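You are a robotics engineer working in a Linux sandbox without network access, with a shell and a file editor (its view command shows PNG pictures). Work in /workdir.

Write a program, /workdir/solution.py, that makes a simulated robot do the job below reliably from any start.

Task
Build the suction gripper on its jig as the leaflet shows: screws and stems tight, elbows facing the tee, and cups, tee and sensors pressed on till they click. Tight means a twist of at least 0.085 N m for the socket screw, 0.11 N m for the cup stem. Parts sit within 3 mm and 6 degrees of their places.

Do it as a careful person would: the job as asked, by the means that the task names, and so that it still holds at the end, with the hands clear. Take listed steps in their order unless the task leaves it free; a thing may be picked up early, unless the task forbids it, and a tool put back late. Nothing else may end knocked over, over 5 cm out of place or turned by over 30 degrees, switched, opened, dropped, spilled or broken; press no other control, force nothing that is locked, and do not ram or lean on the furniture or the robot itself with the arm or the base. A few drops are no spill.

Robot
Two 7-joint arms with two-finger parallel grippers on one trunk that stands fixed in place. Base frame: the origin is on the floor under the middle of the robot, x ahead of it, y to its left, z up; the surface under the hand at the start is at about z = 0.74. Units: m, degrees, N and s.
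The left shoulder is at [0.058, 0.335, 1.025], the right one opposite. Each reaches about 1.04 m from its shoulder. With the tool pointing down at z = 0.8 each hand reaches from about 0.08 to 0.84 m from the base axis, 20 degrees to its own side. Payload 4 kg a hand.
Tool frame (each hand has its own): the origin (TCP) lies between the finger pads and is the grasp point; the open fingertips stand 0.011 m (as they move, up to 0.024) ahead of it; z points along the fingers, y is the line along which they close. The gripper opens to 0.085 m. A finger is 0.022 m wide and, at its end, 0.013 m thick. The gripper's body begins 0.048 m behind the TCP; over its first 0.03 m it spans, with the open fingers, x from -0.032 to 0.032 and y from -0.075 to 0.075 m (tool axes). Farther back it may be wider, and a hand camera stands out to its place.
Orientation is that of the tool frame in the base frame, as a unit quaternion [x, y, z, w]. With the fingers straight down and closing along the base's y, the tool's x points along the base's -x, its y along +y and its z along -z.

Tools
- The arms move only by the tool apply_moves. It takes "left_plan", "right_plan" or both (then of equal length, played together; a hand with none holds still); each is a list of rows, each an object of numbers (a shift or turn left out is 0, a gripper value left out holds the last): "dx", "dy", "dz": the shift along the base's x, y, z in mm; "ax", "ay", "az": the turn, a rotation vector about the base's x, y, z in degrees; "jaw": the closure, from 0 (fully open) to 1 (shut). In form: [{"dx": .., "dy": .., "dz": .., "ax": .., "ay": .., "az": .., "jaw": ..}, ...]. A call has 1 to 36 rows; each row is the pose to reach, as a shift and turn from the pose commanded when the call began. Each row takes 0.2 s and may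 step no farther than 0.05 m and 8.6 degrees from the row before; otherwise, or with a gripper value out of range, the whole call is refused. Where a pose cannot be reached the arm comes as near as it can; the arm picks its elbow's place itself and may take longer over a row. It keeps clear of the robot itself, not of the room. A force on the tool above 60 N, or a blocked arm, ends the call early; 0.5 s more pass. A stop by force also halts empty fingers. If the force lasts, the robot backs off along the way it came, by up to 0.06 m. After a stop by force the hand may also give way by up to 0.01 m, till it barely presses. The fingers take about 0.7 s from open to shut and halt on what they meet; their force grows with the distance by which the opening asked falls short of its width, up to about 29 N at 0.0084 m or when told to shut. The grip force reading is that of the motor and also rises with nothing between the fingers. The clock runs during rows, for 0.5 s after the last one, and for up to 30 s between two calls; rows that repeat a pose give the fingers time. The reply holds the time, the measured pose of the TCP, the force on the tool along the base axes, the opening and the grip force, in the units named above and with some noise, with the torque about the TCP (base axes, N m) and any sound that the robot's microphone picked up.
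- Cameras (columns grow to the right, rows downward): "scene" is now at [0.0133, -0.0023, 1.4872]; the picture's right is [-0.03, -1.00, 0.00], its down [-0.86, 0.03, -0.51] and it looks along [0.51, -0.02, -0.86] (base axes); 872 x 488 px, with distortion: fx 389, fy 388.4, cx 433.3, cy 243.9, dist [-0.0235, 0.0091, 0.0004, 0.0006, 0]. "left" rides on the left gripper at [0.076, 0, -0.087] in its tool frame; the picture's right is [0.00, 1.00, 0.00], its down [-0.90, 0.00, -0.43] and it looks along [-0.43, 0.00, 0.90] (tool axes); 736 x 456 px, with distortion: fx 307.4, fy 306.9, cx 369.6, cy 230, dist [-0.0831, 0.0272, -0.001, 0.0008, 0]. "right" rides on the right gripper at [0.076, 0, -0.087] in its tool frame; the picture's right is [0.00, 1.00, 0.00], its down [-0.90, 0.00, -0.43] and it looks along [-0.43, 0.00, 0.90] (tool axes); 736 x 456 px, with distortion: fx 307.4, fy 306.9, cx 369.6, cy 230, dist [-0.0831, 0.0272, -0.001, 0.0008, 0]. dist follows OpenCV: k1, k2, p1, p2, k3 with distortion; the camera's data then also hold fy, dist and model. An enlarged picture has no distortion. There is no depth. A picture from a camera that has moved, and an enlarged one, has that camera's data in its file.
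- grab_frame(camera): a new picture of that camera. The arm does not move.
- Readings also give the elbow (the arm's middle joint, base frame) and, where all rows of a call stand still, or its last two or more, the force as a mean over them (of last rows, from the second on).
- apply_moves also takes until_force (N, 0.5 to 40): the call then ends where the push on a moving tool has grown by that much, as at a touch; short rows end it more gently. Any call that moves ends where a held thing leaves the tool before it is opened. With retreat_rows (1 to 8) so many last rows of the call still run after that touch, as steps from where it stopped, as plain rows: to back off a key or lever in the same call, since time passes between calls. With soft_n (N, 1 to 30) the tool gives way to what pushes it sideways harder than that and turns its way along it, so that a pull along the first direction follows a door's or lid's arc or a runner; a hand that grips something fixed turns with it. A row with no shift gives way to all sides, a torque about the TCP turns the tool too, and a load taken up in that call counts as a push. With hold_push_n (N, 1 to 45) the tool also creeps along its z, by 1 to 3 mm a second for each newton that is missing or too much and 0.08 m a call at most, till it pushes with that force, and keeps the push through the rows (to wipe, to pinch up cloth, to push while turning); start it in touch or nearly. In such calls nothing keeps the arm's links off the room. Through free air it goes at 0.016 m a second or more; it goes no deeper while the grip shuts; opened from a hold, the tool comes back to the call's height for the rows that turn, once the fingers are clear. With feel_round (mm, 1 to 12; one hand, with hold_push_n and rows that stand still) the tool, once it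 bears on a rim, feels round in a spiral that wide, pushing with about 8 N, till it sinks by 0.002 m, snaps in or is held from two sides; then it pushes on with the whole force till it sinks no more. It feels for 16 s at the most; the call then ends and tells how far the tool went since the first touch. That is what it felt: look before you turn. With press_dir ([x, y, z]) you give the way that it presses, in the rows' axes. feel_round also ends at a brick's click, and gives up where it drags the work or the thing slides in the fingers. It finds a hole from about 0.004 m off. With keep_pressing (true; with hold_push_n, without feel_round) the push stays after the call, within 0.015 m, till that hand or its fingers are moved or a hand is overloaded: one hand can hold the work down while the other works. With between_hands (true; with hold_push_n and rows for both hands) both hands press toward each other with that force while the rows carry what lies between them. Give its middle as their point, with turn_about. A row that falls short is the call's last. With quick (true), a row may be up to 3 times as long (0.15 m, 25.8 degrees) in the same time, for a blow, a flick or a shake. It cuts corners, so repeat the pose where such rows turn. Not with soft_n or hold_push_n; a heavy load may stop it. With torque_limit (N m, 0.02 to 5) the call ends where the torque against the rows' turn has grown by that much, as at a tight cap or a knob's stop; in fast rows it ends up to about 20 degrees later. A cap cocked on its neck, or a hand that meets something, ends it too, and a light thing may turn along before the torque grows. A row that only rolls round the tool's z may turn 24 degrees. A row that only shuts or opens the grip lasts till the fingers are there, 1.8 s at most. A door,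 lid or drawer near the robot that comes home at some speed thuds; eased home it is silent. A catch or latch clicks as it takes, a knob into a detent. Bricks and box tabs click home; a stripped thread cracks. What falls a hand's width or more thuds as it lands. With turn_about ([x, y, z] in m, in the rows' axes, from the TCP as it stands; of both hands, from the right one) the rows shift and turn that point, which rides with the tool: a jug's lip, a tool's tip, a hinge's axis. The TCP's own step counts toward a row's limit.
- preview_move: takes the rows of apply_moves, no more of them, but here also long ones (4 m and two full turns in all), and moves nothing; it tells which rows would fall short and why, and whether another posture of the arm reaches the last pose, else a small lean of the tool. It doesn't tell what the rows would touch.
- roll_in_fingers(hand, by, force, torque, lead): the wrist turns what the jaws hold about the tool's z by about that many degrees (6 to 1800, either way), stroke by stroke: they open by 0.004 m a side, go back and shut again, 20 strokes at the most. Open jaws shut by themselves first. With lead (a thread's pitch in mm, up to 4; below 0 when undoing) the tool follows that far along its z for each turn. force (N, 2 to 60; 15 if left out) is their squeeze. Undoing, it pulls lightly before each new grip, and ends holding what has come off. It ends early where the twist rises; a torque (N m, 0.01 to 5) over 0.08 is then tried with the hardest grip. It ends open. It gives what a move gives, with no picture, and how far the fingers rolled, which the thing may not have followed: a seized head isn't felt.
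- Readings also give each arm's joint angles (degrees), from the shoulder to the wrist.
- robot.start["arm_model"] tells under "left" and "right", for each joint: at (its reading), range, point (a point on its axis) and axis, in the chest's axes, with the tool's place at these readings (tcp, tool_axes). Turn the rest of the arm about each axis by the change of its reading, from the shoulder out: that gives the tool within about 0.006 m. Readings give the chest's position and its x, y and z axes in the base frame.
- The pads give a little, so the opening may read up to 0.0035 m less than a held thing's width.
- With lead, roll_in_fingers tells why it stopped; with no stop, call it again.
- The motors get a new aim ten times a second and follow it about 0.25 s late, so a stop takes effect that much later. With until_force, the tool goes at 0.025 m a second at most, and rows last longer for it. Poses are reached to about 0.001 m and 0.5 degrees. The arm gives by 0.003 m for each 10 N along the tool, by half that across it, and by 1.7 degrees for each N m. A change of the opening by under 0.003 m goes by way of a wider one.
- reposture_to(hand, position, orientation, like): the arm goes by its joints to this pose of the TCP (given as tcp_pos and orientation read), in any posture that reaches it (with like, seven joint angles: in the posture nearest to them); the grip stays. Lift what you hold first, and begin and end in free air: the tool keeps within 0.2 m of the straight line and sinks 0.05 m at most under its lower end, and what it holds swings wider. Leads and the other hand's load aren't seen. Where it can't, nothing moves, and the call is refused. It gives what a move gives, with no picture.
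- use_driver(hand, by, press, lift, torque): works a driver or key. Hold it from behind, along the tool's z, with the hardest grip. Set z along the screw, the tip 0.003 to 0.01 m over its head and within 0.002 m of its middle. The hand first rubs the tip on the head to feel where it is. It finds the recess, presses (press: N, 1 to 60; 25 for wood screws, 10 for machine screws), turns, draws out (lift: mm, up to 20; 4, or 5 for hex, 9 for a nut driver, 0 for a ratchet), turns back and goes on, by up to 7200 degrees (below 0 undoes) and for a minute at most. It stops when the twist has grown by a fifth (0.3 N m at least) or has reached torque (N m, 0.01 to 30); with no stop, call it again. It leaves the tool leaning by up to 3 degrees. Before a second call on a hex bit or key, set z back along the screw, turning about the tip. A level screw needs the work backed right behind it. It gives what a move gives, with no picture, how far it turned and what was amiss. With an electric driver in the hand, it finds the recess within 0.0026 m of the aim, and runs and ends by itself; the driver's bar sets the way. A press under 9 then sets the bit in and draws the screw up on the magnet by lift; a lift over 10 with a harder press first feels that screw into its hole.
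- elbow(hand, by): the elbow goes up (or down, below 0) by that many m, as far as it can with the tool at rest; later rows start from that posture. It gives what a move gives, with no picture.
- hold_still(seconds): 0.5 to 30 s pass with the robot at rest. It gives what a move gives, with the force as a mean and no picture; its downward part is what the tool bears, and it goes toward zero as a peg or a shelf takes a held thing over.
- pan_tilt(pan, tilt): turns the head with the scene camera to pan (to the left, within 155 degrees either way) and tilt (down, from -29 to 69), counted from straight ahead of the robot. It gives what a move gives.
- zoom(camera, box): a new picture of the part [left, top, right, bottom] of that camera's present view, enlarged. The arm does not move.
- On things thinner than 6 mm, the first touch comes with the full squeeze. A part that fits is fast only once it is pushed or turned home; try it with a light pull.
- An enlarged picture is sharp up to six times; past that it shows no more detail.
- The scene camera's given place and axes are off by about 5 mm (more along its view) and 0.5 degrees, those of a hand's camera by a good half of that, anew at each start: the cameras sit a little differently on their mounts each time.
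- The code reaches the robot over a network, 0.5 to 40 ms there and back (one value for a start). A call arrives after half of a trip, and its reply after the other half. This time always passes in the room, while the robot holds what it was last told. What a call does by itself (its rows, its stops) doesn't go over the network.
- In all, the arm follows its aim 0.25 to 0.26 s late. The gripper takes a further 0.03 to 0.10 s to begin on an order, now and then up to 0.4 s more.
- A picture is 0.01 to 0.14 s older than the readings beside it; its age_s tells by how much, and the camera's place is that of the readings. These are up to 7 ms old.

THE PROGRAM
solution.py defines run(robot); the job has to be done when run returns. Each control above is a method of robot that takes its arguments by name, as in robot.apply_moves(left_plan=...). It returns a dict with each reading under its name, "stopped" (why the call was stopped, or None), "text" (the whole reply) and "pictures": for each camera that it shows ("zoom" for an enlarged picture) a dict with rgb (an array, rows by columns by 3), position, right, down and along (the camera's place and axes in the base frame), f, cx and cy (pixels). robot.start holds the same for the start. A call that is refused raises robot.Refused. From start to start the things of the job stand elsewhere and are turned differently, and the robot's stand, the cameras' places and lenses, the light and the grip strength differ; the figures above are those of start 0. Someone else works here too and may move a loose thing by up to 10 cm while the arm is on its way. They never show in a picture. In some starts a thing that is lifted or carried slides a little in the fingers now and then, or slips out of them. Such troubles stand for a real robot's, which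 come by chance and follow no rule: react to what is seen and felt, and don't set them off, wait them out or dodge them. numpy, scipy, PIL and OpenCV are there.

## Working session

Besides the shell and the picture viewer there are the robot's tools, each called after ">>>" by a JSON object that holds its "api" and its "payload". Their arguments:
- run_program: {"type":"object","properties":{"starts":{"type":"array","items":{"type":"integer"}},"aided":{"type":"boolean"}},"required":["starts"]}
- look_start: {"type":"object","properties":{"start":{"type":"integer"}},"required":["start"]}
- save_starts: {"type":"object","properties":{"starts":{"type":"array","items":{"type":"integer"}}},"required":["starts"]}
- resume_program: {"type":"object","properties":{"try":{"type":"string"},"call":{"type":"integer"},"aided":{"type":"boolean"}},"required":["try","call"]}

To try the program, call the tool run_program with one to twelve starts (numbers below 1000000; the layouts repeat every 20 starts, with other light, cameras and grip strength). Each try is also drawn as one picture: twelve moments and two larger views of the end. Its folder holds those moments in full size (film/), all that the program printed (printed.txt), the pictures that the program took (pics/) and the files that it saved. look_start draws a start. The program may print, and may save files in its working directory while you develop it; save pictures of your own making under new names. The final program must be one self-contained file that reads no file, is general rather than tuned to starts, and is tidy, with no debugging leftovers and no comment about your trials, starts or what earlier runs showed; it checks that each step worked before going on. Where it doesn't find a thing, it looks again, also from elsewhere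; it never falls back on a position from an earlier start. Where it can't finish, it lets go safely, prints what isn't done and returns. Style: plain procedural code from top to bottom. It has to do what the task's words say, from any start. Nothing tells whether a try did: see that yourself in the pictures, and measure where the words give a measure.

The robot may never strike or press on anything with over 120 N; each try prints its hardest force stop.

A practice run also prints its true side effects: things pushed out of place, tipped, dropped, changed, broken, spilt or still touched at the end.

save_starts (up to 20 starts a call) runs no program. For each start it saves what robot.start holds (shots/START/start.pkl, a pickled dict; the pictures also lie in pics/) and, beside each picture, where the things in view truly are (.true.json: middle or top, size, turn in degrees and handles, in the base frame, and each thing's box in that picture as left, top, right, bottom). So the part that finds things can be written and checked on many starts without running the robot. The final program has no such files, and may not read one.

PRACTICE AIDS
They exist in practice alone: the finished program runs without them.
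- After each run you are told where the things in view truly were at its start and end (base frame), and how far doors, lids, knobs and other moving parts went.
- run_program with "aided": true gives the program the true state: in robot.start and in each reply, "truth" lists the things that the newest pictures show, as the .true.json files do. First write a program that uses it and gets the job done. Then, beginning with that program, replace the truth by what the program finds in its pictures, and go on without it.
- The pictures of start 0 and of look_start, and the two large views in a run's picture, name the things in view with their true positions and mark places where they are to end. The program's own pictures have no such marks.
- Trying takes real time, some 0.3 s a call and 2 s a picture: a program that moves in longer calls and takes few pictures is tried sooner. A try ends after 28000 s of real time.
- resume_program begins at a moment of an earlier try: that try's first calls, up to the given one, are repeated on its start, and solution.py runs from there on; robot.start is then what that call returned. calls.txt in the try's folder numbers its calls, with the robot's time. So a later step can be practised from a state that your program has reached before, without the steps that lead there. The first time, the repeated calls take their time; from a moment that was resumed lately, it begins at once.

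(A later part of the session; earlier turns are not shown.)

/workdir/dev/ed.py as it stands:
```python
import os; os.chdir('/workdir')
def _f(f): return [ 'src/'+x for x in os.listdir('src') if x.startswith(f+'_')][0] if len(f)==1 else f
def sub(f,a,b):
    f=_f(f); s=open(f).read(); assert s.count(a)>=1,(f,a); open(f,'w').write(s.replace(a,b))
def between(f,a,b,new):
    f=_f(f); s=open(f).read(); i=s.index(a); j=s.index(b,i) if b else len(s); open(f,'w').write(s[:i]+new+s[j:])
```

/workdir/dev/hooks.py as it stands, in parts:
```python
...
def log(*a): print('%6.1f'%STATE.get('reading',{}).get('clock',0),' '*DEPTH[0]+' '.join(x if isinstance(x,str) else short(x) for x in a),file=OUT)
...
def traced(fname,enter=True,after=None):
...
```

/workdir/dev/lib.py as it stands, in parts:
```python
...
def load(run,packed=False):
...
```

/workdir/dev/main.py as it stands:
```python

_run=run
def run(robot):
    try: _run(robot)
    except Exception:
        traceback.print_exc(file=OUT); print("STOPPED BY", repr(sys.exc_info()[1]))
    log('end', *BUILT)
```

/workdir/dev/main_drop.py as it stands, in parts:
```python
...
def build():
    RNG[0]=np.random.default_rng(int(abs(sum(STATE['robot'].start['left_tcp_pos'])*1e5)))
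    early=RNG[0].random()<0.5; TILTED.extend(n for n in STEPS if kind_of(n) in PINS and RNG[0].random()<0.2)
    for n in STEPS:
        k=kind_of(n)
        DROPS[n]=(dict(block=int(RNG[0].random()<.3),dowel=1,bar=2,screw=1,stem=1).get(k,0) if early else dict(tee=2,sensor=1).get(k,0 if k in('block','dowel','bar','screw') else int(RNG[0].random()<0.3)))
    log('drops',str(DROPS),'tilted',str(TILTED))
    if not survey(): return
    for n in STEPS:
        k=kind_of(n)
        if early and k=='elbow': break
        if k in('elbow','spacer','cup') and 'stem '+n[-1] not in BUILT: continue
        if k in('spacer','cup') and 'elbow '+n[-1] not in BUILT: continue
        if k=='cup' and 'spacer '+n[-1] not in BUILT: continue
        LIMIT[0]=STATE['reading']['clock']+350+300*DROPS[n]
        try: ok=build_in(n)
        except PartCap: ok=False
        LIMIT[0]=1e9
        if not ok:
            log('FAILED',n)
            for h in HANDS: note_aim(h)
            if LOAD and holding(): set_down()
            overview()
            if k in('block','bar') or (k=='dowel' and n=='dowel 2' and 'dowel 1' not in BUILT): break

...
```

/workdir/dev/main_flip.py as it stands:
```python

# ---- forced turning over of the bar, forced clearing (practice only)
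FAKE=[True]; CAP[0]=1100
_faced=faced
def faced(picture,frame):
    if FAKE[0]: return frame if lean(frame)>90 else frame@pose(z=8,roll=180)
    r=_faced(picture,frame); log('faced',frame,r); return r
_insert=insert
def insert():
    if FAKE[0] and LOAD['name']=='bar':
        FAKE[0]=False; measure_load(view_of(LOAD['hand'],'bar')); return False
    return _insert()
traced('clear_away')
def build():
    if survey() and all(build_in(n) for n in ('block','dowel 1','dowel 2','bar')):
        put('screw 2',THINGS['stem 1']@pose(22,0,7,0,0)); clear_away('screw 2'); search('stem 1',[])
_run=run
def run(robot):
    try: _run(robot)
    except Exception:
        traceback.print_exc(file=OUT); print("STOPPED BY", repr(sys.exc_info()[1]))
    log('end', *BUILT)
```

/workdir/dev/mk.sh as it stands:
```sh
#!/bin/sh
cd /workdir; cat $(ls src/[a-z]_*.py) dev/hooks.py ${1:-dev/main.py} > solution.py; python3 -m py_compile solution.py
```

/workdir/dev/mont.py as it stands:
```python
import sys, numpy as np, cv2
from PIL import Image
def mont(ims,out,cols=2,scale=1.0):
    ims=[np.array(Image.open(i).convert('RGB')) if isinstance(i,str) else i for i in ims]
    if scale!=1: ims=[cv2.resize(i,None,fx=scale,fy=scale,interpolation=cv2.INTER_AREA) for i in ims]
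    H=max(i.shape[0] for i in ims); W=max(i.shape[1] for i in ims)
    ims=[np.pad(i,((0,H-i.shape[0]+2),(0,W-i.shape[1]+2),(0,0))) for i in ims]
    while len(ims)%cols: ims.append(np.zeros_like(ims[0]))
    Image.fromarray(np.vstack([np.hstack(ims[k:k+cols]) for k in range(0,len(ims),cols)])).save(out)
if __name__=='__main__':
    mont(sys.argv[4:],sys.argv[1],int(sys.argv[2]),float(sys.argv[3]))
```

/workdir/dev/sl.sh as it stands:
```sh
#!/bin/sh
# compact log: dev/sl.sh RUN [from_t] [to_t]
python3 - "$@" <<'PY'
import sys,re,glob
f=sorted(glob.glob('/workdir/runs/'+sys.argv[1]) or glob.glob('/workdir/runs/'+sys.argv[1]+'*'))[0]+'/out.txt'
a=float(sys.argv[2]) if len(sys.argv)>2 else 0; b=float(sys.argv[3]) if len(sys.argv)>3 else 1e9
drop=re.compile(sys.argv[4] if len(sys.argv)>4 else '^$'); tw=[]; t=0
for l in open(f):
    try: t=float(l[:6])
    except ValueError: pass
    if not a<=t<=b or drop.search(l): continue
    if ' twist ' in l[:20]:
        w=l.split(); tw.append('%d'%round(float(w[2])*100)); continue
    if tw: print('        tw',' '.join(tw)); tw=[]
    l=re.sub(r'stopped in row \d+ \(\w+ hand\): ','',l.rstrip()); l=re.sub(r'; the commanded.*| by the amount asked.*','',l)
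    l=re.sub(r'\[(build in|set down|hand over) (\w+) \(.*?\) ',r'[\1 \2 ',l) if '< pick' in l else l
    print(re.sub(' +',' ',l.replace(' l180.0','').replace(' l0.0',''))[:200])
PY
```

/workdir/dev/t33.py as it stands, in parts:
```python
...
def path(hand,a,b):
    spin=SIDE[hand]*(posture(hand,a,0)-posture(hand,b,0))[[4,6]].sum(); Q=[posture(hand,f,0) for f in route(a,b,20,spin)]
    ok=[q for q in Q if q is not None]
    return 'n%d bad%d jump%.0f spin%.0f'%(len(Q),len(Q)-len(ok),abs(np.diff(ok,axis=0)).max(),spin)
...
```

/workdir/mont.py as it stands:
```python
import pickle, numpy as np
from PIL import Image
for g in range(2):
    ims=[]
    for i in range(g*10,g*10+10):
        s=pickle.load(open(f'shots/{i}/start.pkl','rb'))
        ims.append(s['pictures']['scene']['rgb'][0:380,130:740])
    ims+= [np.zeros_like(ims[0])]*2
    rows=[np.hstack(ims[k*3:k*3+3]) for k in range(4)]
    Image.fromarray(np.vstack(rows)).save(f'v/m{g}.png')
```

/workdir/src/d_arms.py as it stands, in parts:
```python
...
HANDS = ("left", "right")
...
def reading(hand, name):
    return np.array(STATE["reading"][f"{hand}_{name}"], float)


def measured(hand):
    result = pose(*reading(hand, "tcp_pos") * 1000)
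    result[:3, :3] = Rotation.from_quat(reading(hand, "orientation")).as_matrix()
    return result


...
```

>>> {"api": "run_program", "payload": {"starts": [1,3,12,14], "aided": true}}

```text
start 1: the program ran to its end; ended at 545 s after 201 calls; force stops 0; side effects: none; picture: runs/027_start1/film.png
truly, at the start (base frame, m): head block middle [0.364, -0.306, 0.76], turned 177.0 degrees; cross bar middle [0.62, -0.1, 0.76], turned -90.0 degrees; dowel pin middle [0.425, 0.075, 0.757], turned -86.0 degrees; banjo elbow middle [0.56, -0.138, 0.746], turned -68.0 degrees; brass spacer middle [0.557, -0.042, 0.745], turned -124.0 degrees; dowel pin middle [0.48, 0.078, 0.757], turned -86.0 degrees; banjo elbow middle [0.578, -0.251, 0.746], turned 71.0 degrees; brass spacer middle [0.578, -0.395, 0.745], turned 128.0 degrees; socket screw middle [0.418, 0.182, 0.755], turned -86.0 degrees; socket screw middle [0.421, 0.128, 0.755], turned -86.0 degrees; cup stem middle [0.473, 0.186, 0.772], turned -86.0 degrees; cup stem middle [0.476, 0.132, 0.772], turned -86.0 degrees; suction cup middle [0.467, -0.377, 0.749], turned 115.0 degrees; suction cup middle [0.547, -0.343, 0.749], turned 2.0 degrees; plate sensor middle [0.528, 0.189, 0.773], turned -86.0 degrees; plate sensor middle [0.531, 0.135, 0.773], turned -86.0 degrees
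truly, at the end (base frame, m): head block middle [0.46, -0.1, 0.802], turned -90.0 degrees; cross bar middle [0.46, -0.099, 0.826], turned 90.0 degrees; dowel pin middle [0.474, -0.099, 0.822], turned -90.0 degrees; banjo elbow middle [0.56, -0.138, 0.746], turned -68.0 degrees; brass spacer middle [0.557, -0.042, 0.745], turned -124.0 degrees; dowel pin middle [0.446, -0.099, 0.822], turned -60.0 degrees; banjo elbow middle [0.578, -0.251, 0.746], turned 71.0 degrees; brass spacer middle [0.578, -0.395, 0.745], turned 128.0 degrees; socket screw middle [0.418, 0.182, 0.755], turned -86.0 degrees; socket screw middle [0.421, 0.128, 0.755], turned -86.0 degrees; cup stem middle [0.473, 0.186, 0.772], turned -86.0 degrees; cup stem middle [0.64, -0.343, 0.748], turned -103.0 degrees; suction cup middle [0.467, -0.377, 0.749], turned 115.0 degrees; suction cup middle [0.54, -0.341, 0.749], turned 57.0 degrees; plate sensor middle [0.528, 0.189, 0.773], turned -86.0 degrees; plate sensor middle [0.531, 0.135, 0.773], turned -86.0 degrees
Not done: screw 1 is not built in; screw 2 is not built in; stem 1 is not built in; stem 2 is not built in; elbow 1 is not built in; elbow 2 is not built in; spacer 1 is not built in; spacer 2 is not built in; cup 1 is not built in; cup 2 is not built in; tee is not built in; sensor 1 is not built in; sensor 2 is not built in

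start 3: the program ran to its end; ended at 438 s after 175 calls; force stops 0; side effects: none; picture: runs/027_start3/film.png
truly, at the start (base frame, m): head block middle [0.581, -0.169, 0.76], turned 168.0 degrees; cross bar middle [0.679, 0.038, 0.76], turned -89.0 degrees; dowel pin middle [0.486, 0.245, 0.757], turned -92.0 degrees; banjo elbow middle [0.504, -0.138, 0.746], turned 118.0 degrees; brass spacer middle [0.68, -0.184, 0.745], turned -97.0 degrees; dowel pin middle [0.541, 0.242, 0.757], turned -92.0 degrees; banjo elbow middle [0.407, 0.075, 0.746], turned 126.0 degrees; brass spacer middle [0.689, -0.105, 0.745], turned -137.0 degrees; socket screw middle [0.49, 0.353, 0.755], turned -92.0 degrees; socket screw middle [0.488, 0.299, 0.755], turned -92.0 degrees; cup stem middle [0.545, 0.35, 0.772], turned -92.0 degrees; cup stem middle [0.543, 0.296, 0.772], turned -92.0 degrees; suction cup middle [0.454, -0.294, 0.749], turned -42.0 degrees; suction cup middle [0.595, 0.006, 0.749], turned -178.0 degrees; plate sensor middle [0.6, 0.348, 0.773], turned -92.0 degrees; plate sensor middle [0.598, 0.294, 0.773], turned -92.0 degrees
truly, at the end (base frame, m): head block middle [0.51, 0.05, 0.802], turned -91.0 degrees; cross bar middle [0.511, 0.05, 0.826], turned -90.0 degrees; dowel pin middle [0.524, 0.05, 0.822], turned -122.0 degrees; banjo elbow middle [0.504, -0.138, 0.746], turned 118.0 degrees; brass spacer middle [0.68, -0.184, 0.745], turned -97.0 degrees; dowel pin middle [0.496, 0.05, 0.822], turned -52.0 degrees; banjo elbow middle [0.407, 0.075, 0.746], turned 126.0 degrees; brass spacer middle [0.689, -0.105, 0.745], turned -137.0 degrees; socket screw middle [0.49, 0.353, 0.755], turned -92.0 degrees; socket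 screw middle [0.488, 0.299, 0.755], turned -92.0 degrees; cup stem middle [0.545, 0.35, 0.772], turned -92.0 degrees; cup stem middle [0.576, -0.216, 0.748], turned 92.0 degrees; suction cup middle [0.454, -0.294, 0.749], turned -42.0 degrees; suction cup middle [0.595, 0.006, 0.749], turned -178.0 degrees; plate sensor middle [0.6, 0.348, 0.773], turned -92.0 degrees; plate sensor middle [0.598, 0.294, 0.773], turned -92.0 degrees
Not done: screw 1 is not built in; screw 2 is not built in; stem 1 is not built in; stem 2 is not built in; elbow 1 is not built in; elbow 2 is not built in; spacer 1 is not built in; spacer 2 is not built in; cup 1 is not built in; cup 2 is not built in; tee is not built in; sensor 1 is not built in; sensor 2 is not built in

start 12: the program ran to its end; ended at 478 s after 187 calls; force stops 0; side effects: none; picture: runs/027_start12/film.png
truly, at the start (base frame, m): head block middle [0.329, -0.085, 0.76], turned 40.0 degrees; cross bar middle [0.49, 0.097, 0.76], turned -75.0 degrees; banjo elbow middle [0.567, -0.16, 0.746], turned -4.0 degrees; brass spacer middle [0.602, -0.079, 0.745], turned 124.0 degrees; dowel pin middle [0.328, 0.31, 0.757], turned -114.0 degrees; banjo elbow middle [0.444, -0.093, 0.746], turned -152.0 degrees; brass spacer middle [0.399, -0.143, 0.745], turned 166.0 degrees; cup stem middle [0.372, 0.408, 0.772], turned -114.0 degrees; cup stem middle [0.35, 0.359, 0.772], turned -114.0 degrees; suction cup middle [0.503, -0.039, 0.749], turned -137.0 degrees; suction cup middle [0.254, -0.046, 0.749], turned 101.0 degrees; plate sensor middle [0.422, 0.386, 0.773], turned -114.0 degrees; plate sensor middle [0.4, 0.337, 0.773], turned -114.0 degrees; tube tee middle [0.433, 0.278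, 0.765], turned -114.0 degrees; t-handle hex key middle [0.479, 0.365, 0.803], turned -114.0 degrees; parts rack middle [0.375, 0.348, 0.765], turned -114.0 degrees
truly, at the end (base frame, m): head block middle [0.36, 0.1, 0.802], turned 89.0 degrees; cross bar middle [0.36, 0.1, 0.826], turned -91.0 degrees; banjo elbow middle [0.567, -0.16, 0.746], turned -4.0 degrees; brass spacer middle [0.602, -0.079, 0.745], turned 124.0 degrees; dowel pin middle [0.346, 0.1, 0.822], turned -63.0 degrees; banjo elbow middle [0.444, -0.093, 0.746], turned -152.0 degrees; brass spacer middle [0.399, -0.143, 0.745], turned 166.0 degrees; cup stem middle [0.372, 0.408, 0.772], turned -113.0 degrees; cup stem middle [0.557, 0.265, 0.748], turned -120.0 degrees; suction cup middle [0.503, -0.039, 0.749], turned -137.0 degrees; suction cup middle [0.254, -0.046, 0.749], turned 101.0 degrees; plate sensor middle [0.387, 0.407, 0.76], turned -172.0 degrees; plate sensor middle [0.444, 0.441, 0.746], turned 10.0 degrees; tube tee middle [0.415, 0.276, 0.761], turned -74.0 degrees; t-handle hex key middle [0.478, 0.364, 0.803], turned -135.0 degrees; red plug middle [0.392, -0.461, 0.746], turned -90.0 degrees
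Not done: screw 1 is not built in; screw 2 is not built in; stem 1 is not built in; stem 2 is not built in; elbow 1 is not built in; elbow 2 is not built in; spacer 1 is not built in; spacer 2 is not built in; cup 1 is not built in; cup 2 is not built in; tee is not built in; sensor 1 is not built in; sensor 2 is not built in

start 14: the program ran to its end; ended at 467 s after 182 calls; force stops 0; side effects: none; picture: runs/027_start14/film.png
truly, at the start (base frame, m): head block middle [0.422, -0.152, 0.76], turned -16.0 degrees; cross bar middle [0.594, -0.053, 0.76], turned -95.0 degrees; dowel pin middle [0.426, 0.19, 0.757], turned -81.0 degrees; banjo elbow middle [0.612, -0.262, 0.746], turned -167.0 degrees; brass spacer middle [0.535, -0.13, 0.745], turned -117.0 degrees; dowel pin middle [0.48, 0.199, 0.757], turned -81.0 degrees; banjo elbow middle [0.369, -0.277, 0.746], turned 118.0 degrees; brass spacer middle [0.684, -0.14, 0.745], turned -173.0 degrees; socket screw middle [0.409, 0.297, 0.755], turned -81.0 degrees; socket screw middle [0.417, 0.243, 0.755], turned -81.0 degrees; cup stem middle [0.463, 0.306, 0.772], turned -81.0 degrees; cup stem middle [0.472, 0.252, 0.772], turned -81.0 degrees; suction cup middle [0.46, -0.212, 0.749], turned -158.0 degrees; suction cup middle [0.691, -0.323, 0.749], turned 144.0 degrees; plate sensor middle [0.517, 0.314, 0.773], turned -81.0 degrees; plate sensor middle [0.526, 0.261, 0.773], turned -81.0 degrees
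truly, at the end (base frame, m): head block middle [0.46, 0.0, 0.802], turned -90.0 degrees; cross bar middle [0.46, 0.0, 0.826], turned -90.0 degrees; dowel pin middle [0.474, 0.0, 0.822], turned -90.0 degrees; banjo elbow middle [0.612, -0.262, 0.746], turned -167.0 degrees; brass spacer middle [0.535, -0.13, 0.745], turned -117.0 degrees; dowel pin middle [0.446, 0.0, 0.822], turned -41.0 degrees; banjo elbow middle [0.369, -0.277, 0.746], turned 118.0 degrees; brass spacer middle [0.684, -0.14, 0.745], turned -173.0 degrees; socket screw middle [0.409, 0.297, 0.755], turned -81.0 degrees; socket screw middle [0.417, 0.243, 0.755], turned -81.0 degrees; cup stem middle [0.463, 0.306, 0.772], turned -81.0 degrees; cup stem middle [0.633, -0.201, 0.748], turned -77.0 degrees; suction cup middle [0.46, -0.212, 0.749], turned -158.0 degrees; suction cup middle [0.691, -0.323, 0.749], turned 144.0 degrees; plate sensor middle [0.517, 0.314, 0.773], turned -81.0 degrees; plate sensor middle [0.526, 0.261, 0.773], turned -81.0 degrees
Not done: screw 1 is not built in; screw 2 is not built in; stem 1 is not built in; stem 2 is not built in; elbow 1 is not built in; elbow 2 is not built in; spacer 1 is not built in; spacer 2 is not built in; cup 1 is not built in; cup 2 is not built in; tee is not built in; sensor 1 is not built in; sensor 2 is not built in
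```

```bash
cd /workdir; dev/sl.sh 027_start12 130 480 'fit |find_loose|spots|> examine|sight_a|push_down' | sed -E 's/\.[0-9]\b//g; s/choose_grip (bar|\w+ [12]) .*\] = /choose /' | cut -c1-170 | head -70
```

```text
 133 < pick dowel 2 [build in left 7.80 14] = True
 133 < way_out left = [[0, 0, 4] [0, 0, 14]]
 134 > insert #67
 138 < carry (345 100 870 y-30) = True
 138 < measure_load pic21 = None (-0 0 39 y-60 l179) prior (0 -0 39 y-60) TRUE [0, 0, 0] y-61 t1
 143 ! #71 left (346 99 849 y-31 l179) F [0, -0, 0] op 7.90 force
 143 < insert = True
 145 < seen_on_assembly pic22 dowel 2 = (345 100 809 y89 l0) seat (345 100 810 y89) TRUE [0, -0, 0] y-61 t0
 145 < inspect left dowel 2 3 = (345 100 809 y89 l0)
 145 < build_in = True 2s
 145 > build_in #74 bar
 145 < choose_grip bar = [build in left (489 96 779 y-75) 43.60 14]
 153 < look left bar = True (490 96 764 y105) TRUE [-0, 0, 0] y-75 t0
 155 < pick bar [build in left 43.60 14] = False
 155 < choose_grip bar = [hand over left (477 144 778 y-75) 43.60 14]
 160 < look left bar = True (490 96 764 y104) TRUE [-0, 0, 0] y-75 t0
 165 < pick bar [hand over left 43.60 14] = True
 165 < way_out left = [[0, 0, 4] [0, 0, 14]]
 166 > hand_over #89
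 179 < carry (449 -75 890 y-180 l90) = True
 216 < hand_over = True 3s
 216 < measure_load pic25 = None (-0 -0 23 y179 l179) prior (0 0 23 y180) TRUE [-0, 0, -0] y180 t90
 216 > set_down #100
 232 < carry (314 -150 796 y-108) 20 = True
 238 < set_down = None
 238 > search #106 bar [[490, 96, 760]]
 255 < examine = [1.58 (314 -151 740 y71)] TRUE [-0, -0, 0] y-108 t180 26s
 255 < search = True 28s
 255 < choose_grip bar = [build in right (314 -151 763 y71) 43.60 14]
 286 faced (314 -149 740 y71) (314 -149 748 y71)
 286 < look right bar = True (314 -149 748 y71) TRUE [-0, -2, 0] y-108 t180
 289 < pick bar [build in right 43.60 14] = False
 289 < choose_grip bar = [hand over right (298 -196 762 y71) 43.60 14]
 294 faced (314 -150 748 y71) (314 -150 748 y71)
 294 < look right bar = True (314 -150 748 y71) TRUE [-0, -1, 0] y-108 t180
 299 < pick bar [hand over right 43.60 14] = True
 299 < way_out right = [[0, 0, 4] [0, 0, 14]]
 301 > hand_over #133
 308 < carry (409 -153 890 y0 l90) = True
 338 < hand_over = True 3s
 338 > insert #142
 349 < carry (359 100 866 y-90) = True
 349 < measure_load pic31 = None (1 0 22 y179 l176) prior (1 0 22 y180 l177) TRUE [0, -2, 3] y-91 t3
 354 < insert = True
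 356 < seen_on_assembly pic32 bar = (360 99 821 y89 l0) seat (360 100 822 y89) TRUE [-0, -0, 0] y-91 t0
 356 < inspect left bar 3 = (360 99 821 y89 l0)
 356 < build_in = True 41s
 356 > clear_away #150 screw 2
 356 < choose_grip stem 1 = [build in left (350 359 799 y80) 8.88 14]
 369 < look left stem 1 = True (350 358 747 y-19) TRUE [-0, 0, 0] y-106 t0
 374 < pick stem 1 [build in left 8.88 14] = True
 374 < way_out left = [[0, 0, 4] [0, 0, 14]]
 375 > set_down #159
 388 < carry (562 268 803 y-94 l125) 20 = True
 394 < set_down = None 4s
 394 < clear_away = True 5s
 394 > search #164 stem 1 []
 413 < examine = [0.51 (402 274 755 y-48 l31)] TRUE [-32, 146, -5] y-113 t0 23s
 451 < examine = [1.18 (543 242 754 y160 l96)] TRUE [1, 0, -3] y-120 t98 21s
 451 < search = True 45s
 478 end block dowel 1 dowel 2 bar
```

View /workdir/runs/027_start12/film.png

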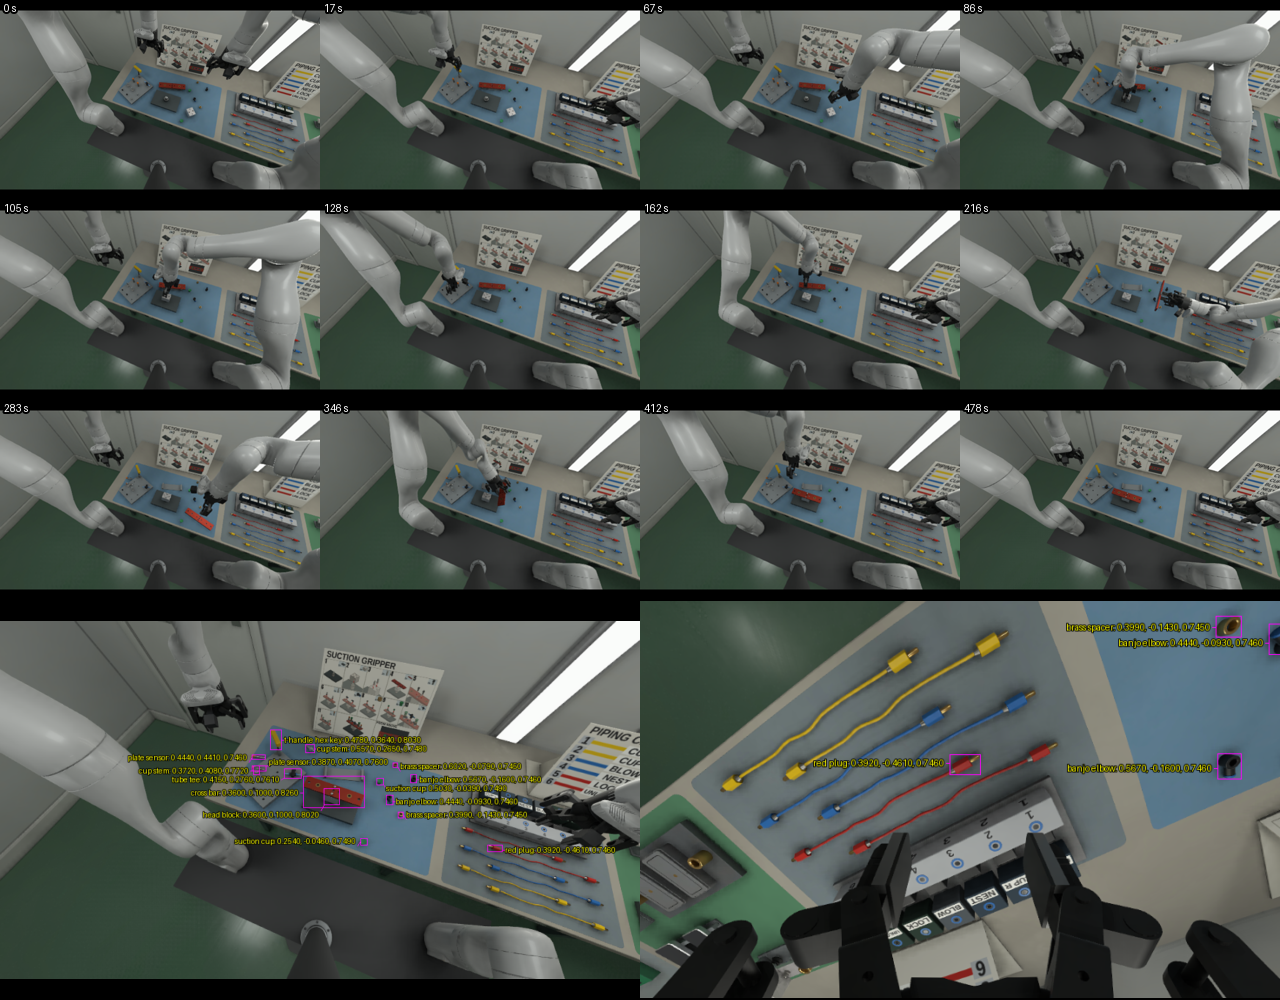

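```bash
cd /workdir && cat > dev/t34.py <<'E'
# when did things move: t34.py RUN word...
import sys; sys.path.insert(0,'/workdir/dev')
from lib import *
P=load(sys.argv[1],True); last={}
for p in P:
    for w in sys.argv[2:]:
        s=' '.join('%s y%d t%d'%((np.array(t['centre'])*1000).round().astype(int).tolist(),t['yaw'],t['tilt']) for t in p['truth'] or [] if w in t['name'])
        if s and s!=last.get(w): print(p['n'],p['tag'],p['reading']['clock'],w,s); last[w]=s
E
OMP_NUM_THREADS=1 python3 dev/t34.py 027_start12 sensor tee key | head -30; OMP_NUM_THREADS=1 python3 dev/t34.py 027_start1 "suction" | head;  dev/sl.sh 027_start1 100 560 'fit |find_loose|spots|> examine|sight_a|push_down|measure_l|way_out|seen_on|inspect|faced' | sed -E 's/\.[0-9]\b//g; s/choose_grip (bar|\w+ [12]) .*\] = /choose /' | cut -c1-130 | tail -42
```

```text
0 calibrate 5.5 sensor [422, 386, 773] y-114 t0 [400, 337, 773] y-114 t0
0 calibrate 5.5 tee [433, 278, 765] y-114 t0
0 calibrate 5.5 key [479, 365, 803] y-114 t0
25 view_of 216.4 sensor [387, 407, 760] y-172 t90 [444, 441, 746] y10 t90
26 spots_from_hand 244.0 tee [415, 276, 761] y-74 t90
26 spots_from_hand 244.0 key [478, 363, 803] y-137 t1
34 spots_from_hand 401.1 key [478, 364, 803] y-135 t0
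0 calibrate 7.0 suction [467, -377, 749] y115 t0 [547, -343, 749] y2 t0
31 spots_from_hand 380.6 suction [467, -377, 749] y115 t0 [540, -341, 749] y57 t81
 237 < hand_over = True 4s
 237 > set_down #100
 252 < carry (649 -398 798 y90 l175) 20 = True
 258 < set_down = None 4s
 258 > search #105 bar [[620, -100, 760]]
 276 < examine = [1.41 (649 -396 740 y89 l0)] TRUE [0, -0, -0] y90 t180 30s
 276 < search = True 31s
 276 < choose_grip bar = [build in right (649 -396 764 y-90 l179) 43.60 14]
 319 < look right bar = True (650 -398 748 y89 l179) TRUE [-0, 1, -0] y90 t180
 321 < pick bar [build in right 43.60 14] = False
 321 < choose_grip bar = [hand over right (650 -448 764 y-90 l179) 43.60 14]
 326 < look right bar = True (649 -397 748 y90 l179) TRUE [0, 0, -0] y90 t180
 331 < pick bar [hand over right 43.60 14] = True
 332 > hand_over #132
 345 < carry (560 -353 940 y90 l90) = True
 365 < hand_over = True 4s
 365 > insert #142
 368 ! #143 left (492 -172 920 y-90 l148) F [0, -1, 0] op 0.30 the held thing left the tool one
 368 < carry (460 -99 866 y-90) = False
 368 < insert = False
 368 > search #143 bar [[620, -100, 760] [650, -398, 744]]
 392 < examine = [1.57 (507 -303 740 y86)] TRUE [1, -0, 0] y87 t0 30s
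 392 < search = True 31s
 392 < choose_grip bar = [build in right (507 -303 763 y86) 43.60 14]
 426 < look right bar = True (507 -303 740 y86) TRUE [0, -0, 0] y87 t0
 431 < pick bar [build in right 43.60 14] = True
 433 > insert #165
 437 < carry (460 -99 866 y89) = True
 442 < insert = True
 444 < build_in = True 80s
 444 > clear_away #172 screw 2
 444 < choose_grip stem 1 = [build in left (476 130 799 y63) 8.88 14]
 468 < look left stem 1 = True (476 131 747 y3) TRUE [-0, 0, -0] y-86 t0
 474 < pick stem 1 [build in left 8.88 14] = True
 475 > set_down #182
 485 < carry (627 -343 804 y17 l125) 20 = True
 492 < set_down = None 3s
 492 < clear_away = True 5s
 492 > search #186 stem 1 []
 521 < examine = [1.17 (664 -349 751 y-93 l98)] TRUE [-1, -0, 0] y-103 t98 19s
 521 < search = True 19s
 545 end block dowel 1 dowel 2 bar
```

```bash
cd /workdir && ls runs/027_start12/film runs/027_start3/film | head -30; python3 - <<'E'
import cv2,glob,numpy as np
a=sorted(glob.glob('/workdir/runs/027_start12/film/*')); ims=[cv2.imread(a[i]) for i in (3,7,8,9)]; print(ims[0].shape)
ims=[cv2.resize(i[:int(i.shape[0]*.75),int(i.shape[1]*.25):],(720,405),interpolation=cv2.INTER_CUBIC) for i in ims]
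cv2.imwrite('/workdir/v.png',np.vstack([np.hstack(ims[:2]),np.hstack(ims[2:])]))
E
```

```text
runs/027_start12/film:
00_0s.png
01_17s.png
02_67s.png
03_86s.png
04_105s.png
05_128s.png
06_162s.png
07_216s.png
08_283s.png
09_346s.png
10_412s.png
11_478s.png

runs/027_start3/film:
00_0s.png
01_22s.png
02_73s.png
03_98s.png
04_118s.png
05_141s.png
06_159s.png
07_192s.png
08_236s.png
09_314s.png
10_376s.png
11_438s.png
(400, 640, 3)
```

View /workdir/v.png

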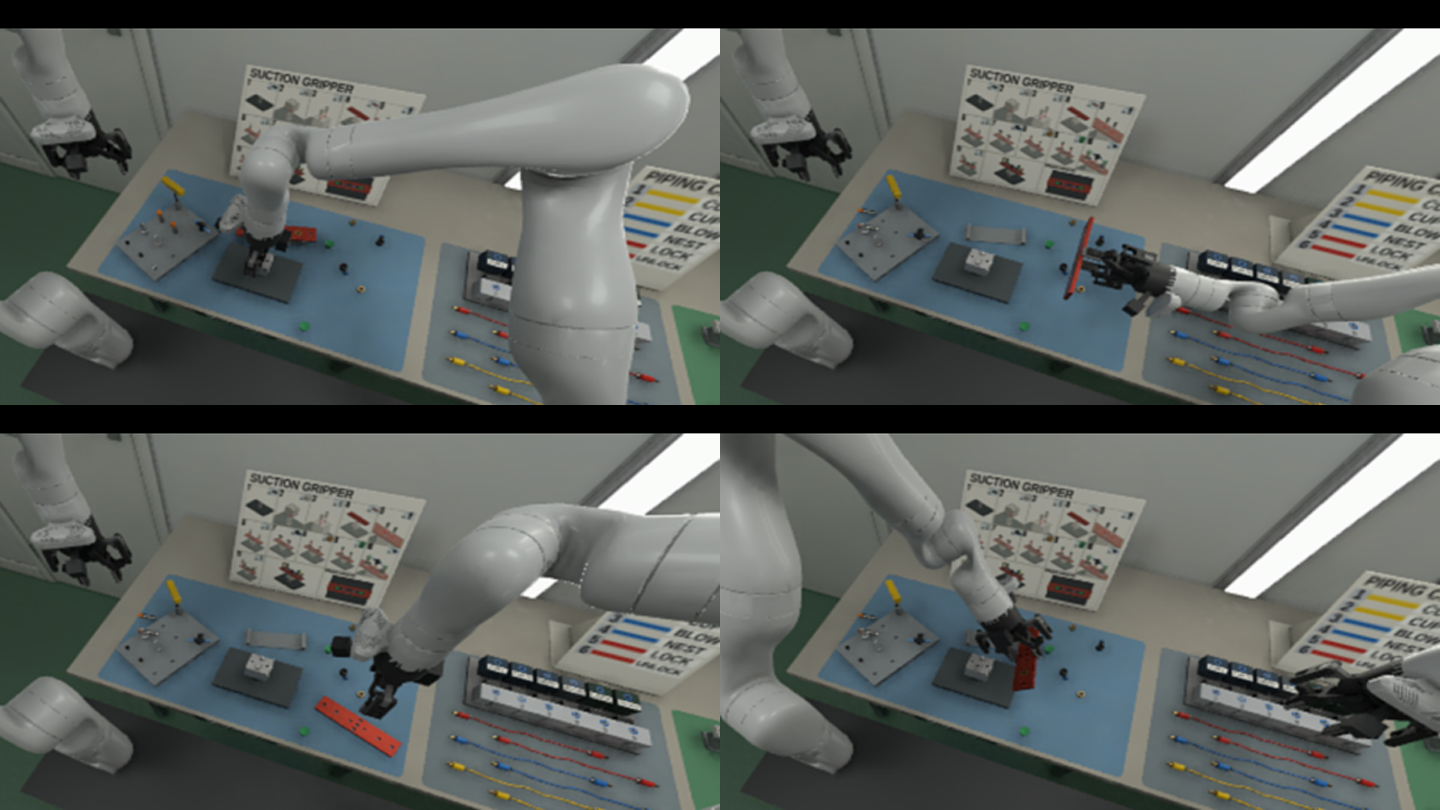

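```bash
cd /workdir && cat > /tmp/a.py <<'E'
import sys; sys.path.insert(0,'/workdir/dev')
from lib import *
for run in sorted(glob.glob('/workdir/runs/02[67]*')):
    P=load(run,True); m=min(((p['reading'][h+'_elbow'][2],h,p['n'],p['tag'],np.round(p['reading'][h+'_joint angles']).tolist()) for p in P for h in HANDS)); print(run[-11:],m)
E
OMP_NUM_THREADS=1 python3 /tmp/a.py; sed -n 89,101p runs/027_start12/calls.txt | tr '\n' ';'
python3 - <<'E'
exec(open('dev/ed.py').read())
sub('dev/hooks.py',"    heard=[","""    for h in HANDS:
        if control!='zoom' and h+'_elbow' in r and (r[h+'_elbow'][2]<1.08 or TAG[1:]) and (kw.get('hand')==h or h+'_plan' in kw): log('ELBOW #%d'%NCALL[0],control,h,measured(h),reading(h,'elbow')*1000,reading(h,'joint angles').round())
    heard=[""")
s=open('dev/main_flip.py').read()
s=s.replace("traced('clear_away')","""_ho=hand_over; _fol=follow
def hand_over():
    TAG.append(1); return _ho()
def follow(hand,poses,width=None,**o):
    poses=list(poses)
    while TAG[1:] and len(poses)>9 and not o:
        r=_fol(hand,poses[:6],width); poses=poses[6:]
        if r['stopped']: return r
    return _fol(hand,poses,width,**o)
def search(*a): raise RuntimeError('enough')""")
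open('dev/main_flip.py','w').write(s)
E
dev/mk.sh dev/main_flip.py
```

```text
026_start40 (1.2828, 'left', 62, 'look', [19.0, 52.0, -24.0, 73.0, 22.0, 59.0, 63.0])
026_start41 (1.164, 'left', 23, 'look', [34.0, 71.0, -20.0, 27.0, 19.0, 83.0, 47.0])
026_start42 (1.2638, 'left', 45, 'look', [28.0, 56.0, -22.0, 66.0, 22.0, 62.0, 31.0])
026_start43 (1.1938, 'left', 23, 'look', [19.0, 66.0, -22.0, 39.0, 20.0, 77.0, 56.0])
026_start44 (1.1586, 'left', 76, 'look', [48.0, 71.0, 12.0, 47.0, 19.0, 95.0, -138.0])
026_start45 (1.2728, 'right', 51, 'look', [-8.0, 54.0, -22.0, 73.0, 21.0, 57.0, -17.0])
026_start46 (1.2042, 'right', 63, 'view_of', [2.0, 66.0, -84.0, 86.0, 65.0, 86.0, 96.0])
026_start47 (1.1297, 'right', 135, 'look', [69.0, 76.0, -15.0, 35.0, 62.0, 78.0, -107.0])
026_start48 (1.2928, 'left', 106, 'look', [32.0, 51.0, -24.0, 76.0, 23.0, 58.0, 35.0])
026_start49 (1.2052, 'left', 23, 'look', [27.0, 65.0, -20.0, 44.0, 19.0, 74.0, 45.0])
026_start50 (1.2066, 'right', 102, 'view_of', [10.0, 66.0, -88.0, 95.0, 66.0, 86.0, 89.0])
026_start51 (1.2442, 'right', 52, 'look', [24.0, 59.0, -21.0, 62.0, 14.0, 77.0, -20.0])
/027_start1 (1.1438, 'right', 25, 'view_of', [-49.0, 74.0, -27.0, 85.0, -43.0, 88.0, -124.0])
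027_start12 (1.1653, 'right', 25, 'view_of', [-36.0, 71.0, -27.0, 120.0, -65.0, 64.0, -93.0])
027_start14 (1.1657, 'right', 26, 'view_of', [-40.0, 71.0, -25.0, 95.0, -53.0, 79.0, -116.0])
/027_start3 (1.1453, 'right', 25, 'view_of', [-39.0, 73.0, -24.0, 94.0, -53.0, 79.0, -25.0])
89 166.7 s apply_moves;90 175.8 s apply_moves;91 179.6 s apply_moves;92 193.2 s reposture_to;93 195.2 s apply_moves;94 197.5 s apply_moves;95 199.2 s apply_moves;96 200.1 s apply_moves;97 201.7 s apply_moves;98 202.8 s apply_moves;99 216.4 s reposture_to;100 216.4 s zoom;101 223.4 s apply_moves;
```

>>> {"api": "run_program", "payload": {"starts": [12], "aided": true}}

```text
start 12: the program ran to its end; ended at 126 s after 56 calls; force stops 0; side effects: none; picture: runs/028_start12/film.png
truly, at the start (base frame, m): head block middle [0.329, -0.085, 0.76], turned 40.0 degrees; cross bar middle [0.49, 0.097, 0.76], turned -75.0 degrees; banjo elbow middle [0.567, -0.16, 0.746], turned -4.0 degrees; brass spacer middle [0.602, -0.079, 0.745], turned 124.0 degrees; dowel pin middle [0.328, 0.31, 0.757], turned -114.0 degrees; banjo elbow middle [0.444, -0.093, 0.746], turned -152.0 degrees; brass spacer middle [0.399, -0.143, 0.745], turned 166.0 degrees; cup stem middle [0.372, 0.408, 0.772], turned -114.0 degrees; cup stem middle [0.35, 0.359, 0.772], turned -114.0 degrees; suction cup middle [0.503, -0.039, 0.749], turned -137.0 degrees; suction cup middle [0.254, -0.046, 0.749], turned 101.0 degrees; plate sensor middle [0.422, 0.386, 0.773], turned -114.0 degrees; plate sensor middle [0.4, 0.337, 0.773], turned -114.0 degrees; tube tee middle [0.433, 0.278, 0.765], turned -114.0 degrees; t-handle hex key middle [0.479, 0.365, 0.803], turned -114.0 degrees; parts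 rack middle [0.375, 0.348, 0.765], turned -114.0 degrees
truly, at the end (base frame, m): head block middle [0.313, -0.099, 0.766], turned -46.0 degrees; cross bar middle [0.49, 0.097, 0.76], turned -75.0 degrees; banjo elbow middle [0.567, -0.16, 0.746], turned -4.0 degrees; brass spacer middle [0.602, -0.079, 0.745], turned 124.0 degrees; dowel pin middle [0.328, 0.31, 0.757], turned -114.0 degrees; banjo elbow middle [0.444, -0.093, 0.746], turned -152.0 degrees; brass spacer middle [0.399, -0.143, 0.745], turned 166.0 degrees; cup stem middle [0.372, 0.408, 0.772], turned -114.0 degrees; cup stem middle [0.35, 0.359, 0.772], turned -114.0 degrees; suction cup middle [0.503, -0.039, 0.749], turned -137.0 degrees; suction cup middle [0.254, -0.046, 0.749], turned 101.0 degrees; plate sensor middle [0.422, 0.386, 0.773], turned -114.0 degrees; plate sensor middle [0.4, 0.337, 0.773], turned -114.0 degrees; tube tee middle [0.433, 0.278, 0.765], turned -114.0 degrees; t-handle hex key middle [0.479, 0.365, 0.803], turned -114.0 degrees; parts rack middle [0.375, 0.348, 0.765], turned -114.0 degrees
STOPPED BY RuntimeError('enough')
```

```bash
cd /workdir && python3 - <<'E'
s=open('dev/main_flip.py').read()
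s=s.replace("def search(*a): raise RuntimeError('enough')","""_se=search
def search(n,f):
    if n=='bar': raise RuntimeError('enough')
    return _se(n,f)""").replace("('block','dowel 1','dowel 2','bar')","('block','bar')")
open('dev/main_flip.py','w').write(s)
E
dev/mk.sh dev/main_flip.py
```

```text
(no output)
```

>>> {"api": "run_program", "payload": {"starts": [32], "aided": true}}

```text
start 32: the program ran to its end; ended at 212 s after 88 calls; force stops 0; side effects: none; picture: runs/029_start32/film.png
truly, at the start (base frame, m): head block middle [0.329, -0.085, 0.76], turned 40.0 degrees; cross bar middle [0.49, 0.097, 0.76], turned -75.0 degrees; dowel pin middle [0.278, 0.332, 0.757], turned -114.0 degrees; banjo elbow middle [0.567, -0.16, 0.746], turned -4.0 degrees; brass spacer middle [0.602, -0.079, 0.745], turned 124.0 degrees; dowel pin middle [0.328, 0.31, 0.757], turned -114.0 degrees; banjo elbow middle [0.444, -0.093, 0.746], turned -152.0 degrees; brass spacer middle [0.399, -0.143, 0.745], turned 166.0 degrees; socket screw middle [0.322, 0.431, 0.755], turned -114.0 degrees; socket screw middle [0.3, 0.382, 0.755], turned -114.0 degrees; cup stem middle [0.372, 0.408, 0.772], turned -114.0 degrees; cup stem middle [0.35, 0.359, 0.772], turned -114.0 degrees; suction cup middle [0.503, -0.039, 0.749], turned -137.0 degrees; suction cup middle [0.254, -0.046, 0.749], turned 101.0 degrees; plate sensor middle [0.422, 0.386, 0.773], turned -114.0 degrees; plate sensor middle [0.4, 0.337, 0.773], turned -114.0 degrees
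truly, at the end (base frame, m): 
STOPPED BY RuntimeError('enough')
```

```bash
cd /workdir; grep "ELBOW\|hand_over\|carry" runs/029_start32/out.txt | sed -E 's/\.[0-9]\b//g; s/ +/ /g' | cut -c1-170
```

```text
 91 < carry (359 100 854 y90 l180) = True 
 130 > hand_over #57
 135 ELBOW #58 apply_moves left (475 122 799 y-50 l171) [335, 324, 1346] [2, 42, -28, 105, 18, 35, 12]
 137 ELBOW #59 apply_moves left (471 92 800 y-13 l158) [346, 355, 1332] [-4, 44, -31, 108, -0, 26, -4]
 139 ELBOW #60 apply_moves left (466 59 835 y18 l145) [341, 398, 1333] [-12, 44, -37, 110, -20, 25, -19]
 141 ELBOW #61 apply_moves left (463 29 889 y47 l132) [339, 429, 1326] [-18, 45, -43, 111, -40, 27, -36]
 142 ELBOW #62 apply_moves left (459 -3 908 y99 l120) [363, 459, 1286] [-22, 52, -48, 113, -58, 28, -51]
 144 ELBOW #63 apply_moves left (455 -33 898 y161 l106) [406, 486, 1204] [-23, 66, -50, 114, -76, 29, -60]
 146 ELBOW #64 apply_moves left (447 -76 890 y179 l90) [450, 478, 1089] [-20, 82, -50, 110, -84, 40, -90]
 146 < carry (449 -76 890 y-180 l90) = True 
 160 ELBOW #65 reposture_to right (396 -234 963 y-179 l89) [294, -592, 1258] [-47, 57, -21, 115, -52, 82, -109]
 162 ELBOW #66 apply_moves right (399 -149 892 y-179 l89) [362, -582, 1180] [-39, 69, -24, 118, -60, 68, -97]
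 164 ELBOW #67 apply_moves right (397 -113 889 y-179 l89) [376, -565, 1167] [-36, 70, -27, 120, -65, 64, -94]
 166 ELBOW #68 apply_moves right (397 -113 889 y-179 l89) [376, -565, 1167] [-36, 70, -27, 120, -65, 64, -94]
 167 ELBOW #69 apply_moves left (447 -76 890 y179 l90) [450, 478, 1089] [-20, 82, -50, 110, -84, 40, -90]
 168 ELBOW #70 apply_moves left (444 38 902 y179 l90) [400, 551, 1134] [-32, 76, -42, 113, -67, 51, -101]
 169 ELBOW #71 apply_moves left (449 44 953 y179 l90) [379, 553, 1182] [-34, 68, -46, 116, -69, 51, -107]
 171 ELBOW #72 apply_moves left (461 42 958 y145 l122) [354, 416, 1315] [-15, 47, -35, 92, -35, 64, -128]
 173 ELBOW #73 apply_moves left (478 40 962 y105 l160) [311, 300, 1364] [8, 37, -27, 78, -4, 71, -133]
 174 ELBOW #74 apply_moves left (485 37 964 y89 l179) [279, 251, 1378] [21, 34, -23, 78, 13, 71, -134]
 189 ELBOW #75 reposture_to left (370 450 980 y-150 l179) [85, 462, 1422] [-75, 19, -68, 110, 20, 64, 149]
 189 < hand_over = True 4s
 192 ELBOW #77 apply_moves right (395 -119 868 y-175 l97) [364, -573, 1185] [-38, 68, -29, 121, -62, 56, -72]
 194 ELBOW #78 apply_moves right (390 -130 879 y-146 l108) [328, -569, 1247] [-41, 59, -35, 124, -58, 47, -45]
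 196 ELBOW #79 apply_moves right (384 -141 877 y-65 l119) [293, -558, 1291] [-43, 52, -42, 126, -49, 37, -21]
 198 ELBOW #80 apply_moves right (379 -152 858 y-26 l130) [284, -547, 1308] [-43, 48, -47, 127, -36, 28, 0]
 199 ELBOW #81 apply_moves right (373 -161 816 y1 l141) [301, -524, 1310] [-38, 48, -47, 129, -18, 18, 19]
 201 ELBOW #82 apply_moves right (365 -173 832 y36 l152) [273, -466, 1361] [-32, 38, -48, 128, -2, 22, 32]
 203 ELBOW #83 apply_moves right (362 -184 830 y76 l163) [263, -425, 1383] [-23, 33, -46, 128, 16, 25, 46]
 205 ELBOW #84 apply_moves right (355 -193 811 y115 l174) [279, -383, 1383] [-12, 33, -43, 128, 36, 29, 58]
 206 ELBOW #85 apply_moves right (352 -200 794 y135 l180) [303, -364, 1366] [-7, 36, -42, 128, 48, 32, 63]
 206 < carry (352 -199 794 y135 l180) 20 = True 
 210 ELBOW #86 apply_moves right (353 -199 763 y134 l179) [325, -346, 1352] [-2, 40, -35, 129, 54, 27, 57]
 211 ELBOW #87 apply_moves right (354 -199 762 y134 l179) [325, -346, 1352] [-2, 40, -35, 129, 54, 27, 57]
 212 ELBOW #88 apply_moves right (352 -199 797 y134 l179) [305, -368, 1366] [-7, 36, -43, 128, 47, 33, 64]
```

```bash
cd /workdir && OMP_NUM_THREADS=1 python3 dev/t34.py 029_start32 sensor tee key | head; python3 - <<'E'
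import cv2,glob,numpy as np
a=sorted(glob.glob('/workdir/runs/029_start32/film/*')); print([x[-12:] for x in a]); ims=[cv2.imread(a[i]) for i in (7,8,9,10)]
ims=[cv2.resize(i[:int(i.shape[0]*.85),:int(i.shape[1]*.8)],(680,450),interpolation=cv2.INTER_CUBIC) for i in ims]
cv2.imwrite('/workdir/v.png',np.vstack([np.hstack(ims[:2]),np.hstack(ims[2:])]))
E
```

```text
0 calibrate 17.6 sensor [422, 386, 773] y-114 t0 [400, 337, 773] y-114 t0
19 view_of 189.4 sensor [406, 391, 760] y107 t90 [412, 346, 760] y-48 t89
['lm/00_0s.png', 'm/01_24s.png', 'm/02_35s.png', 'm/03_80s.png', 'm/04_92s.png', '/05_109s.png', '/06_116s.png', '/07_129s.png', '/08_144s.png', '/09_170s.png', '/10_200s.png', '/11_212s.png']
```

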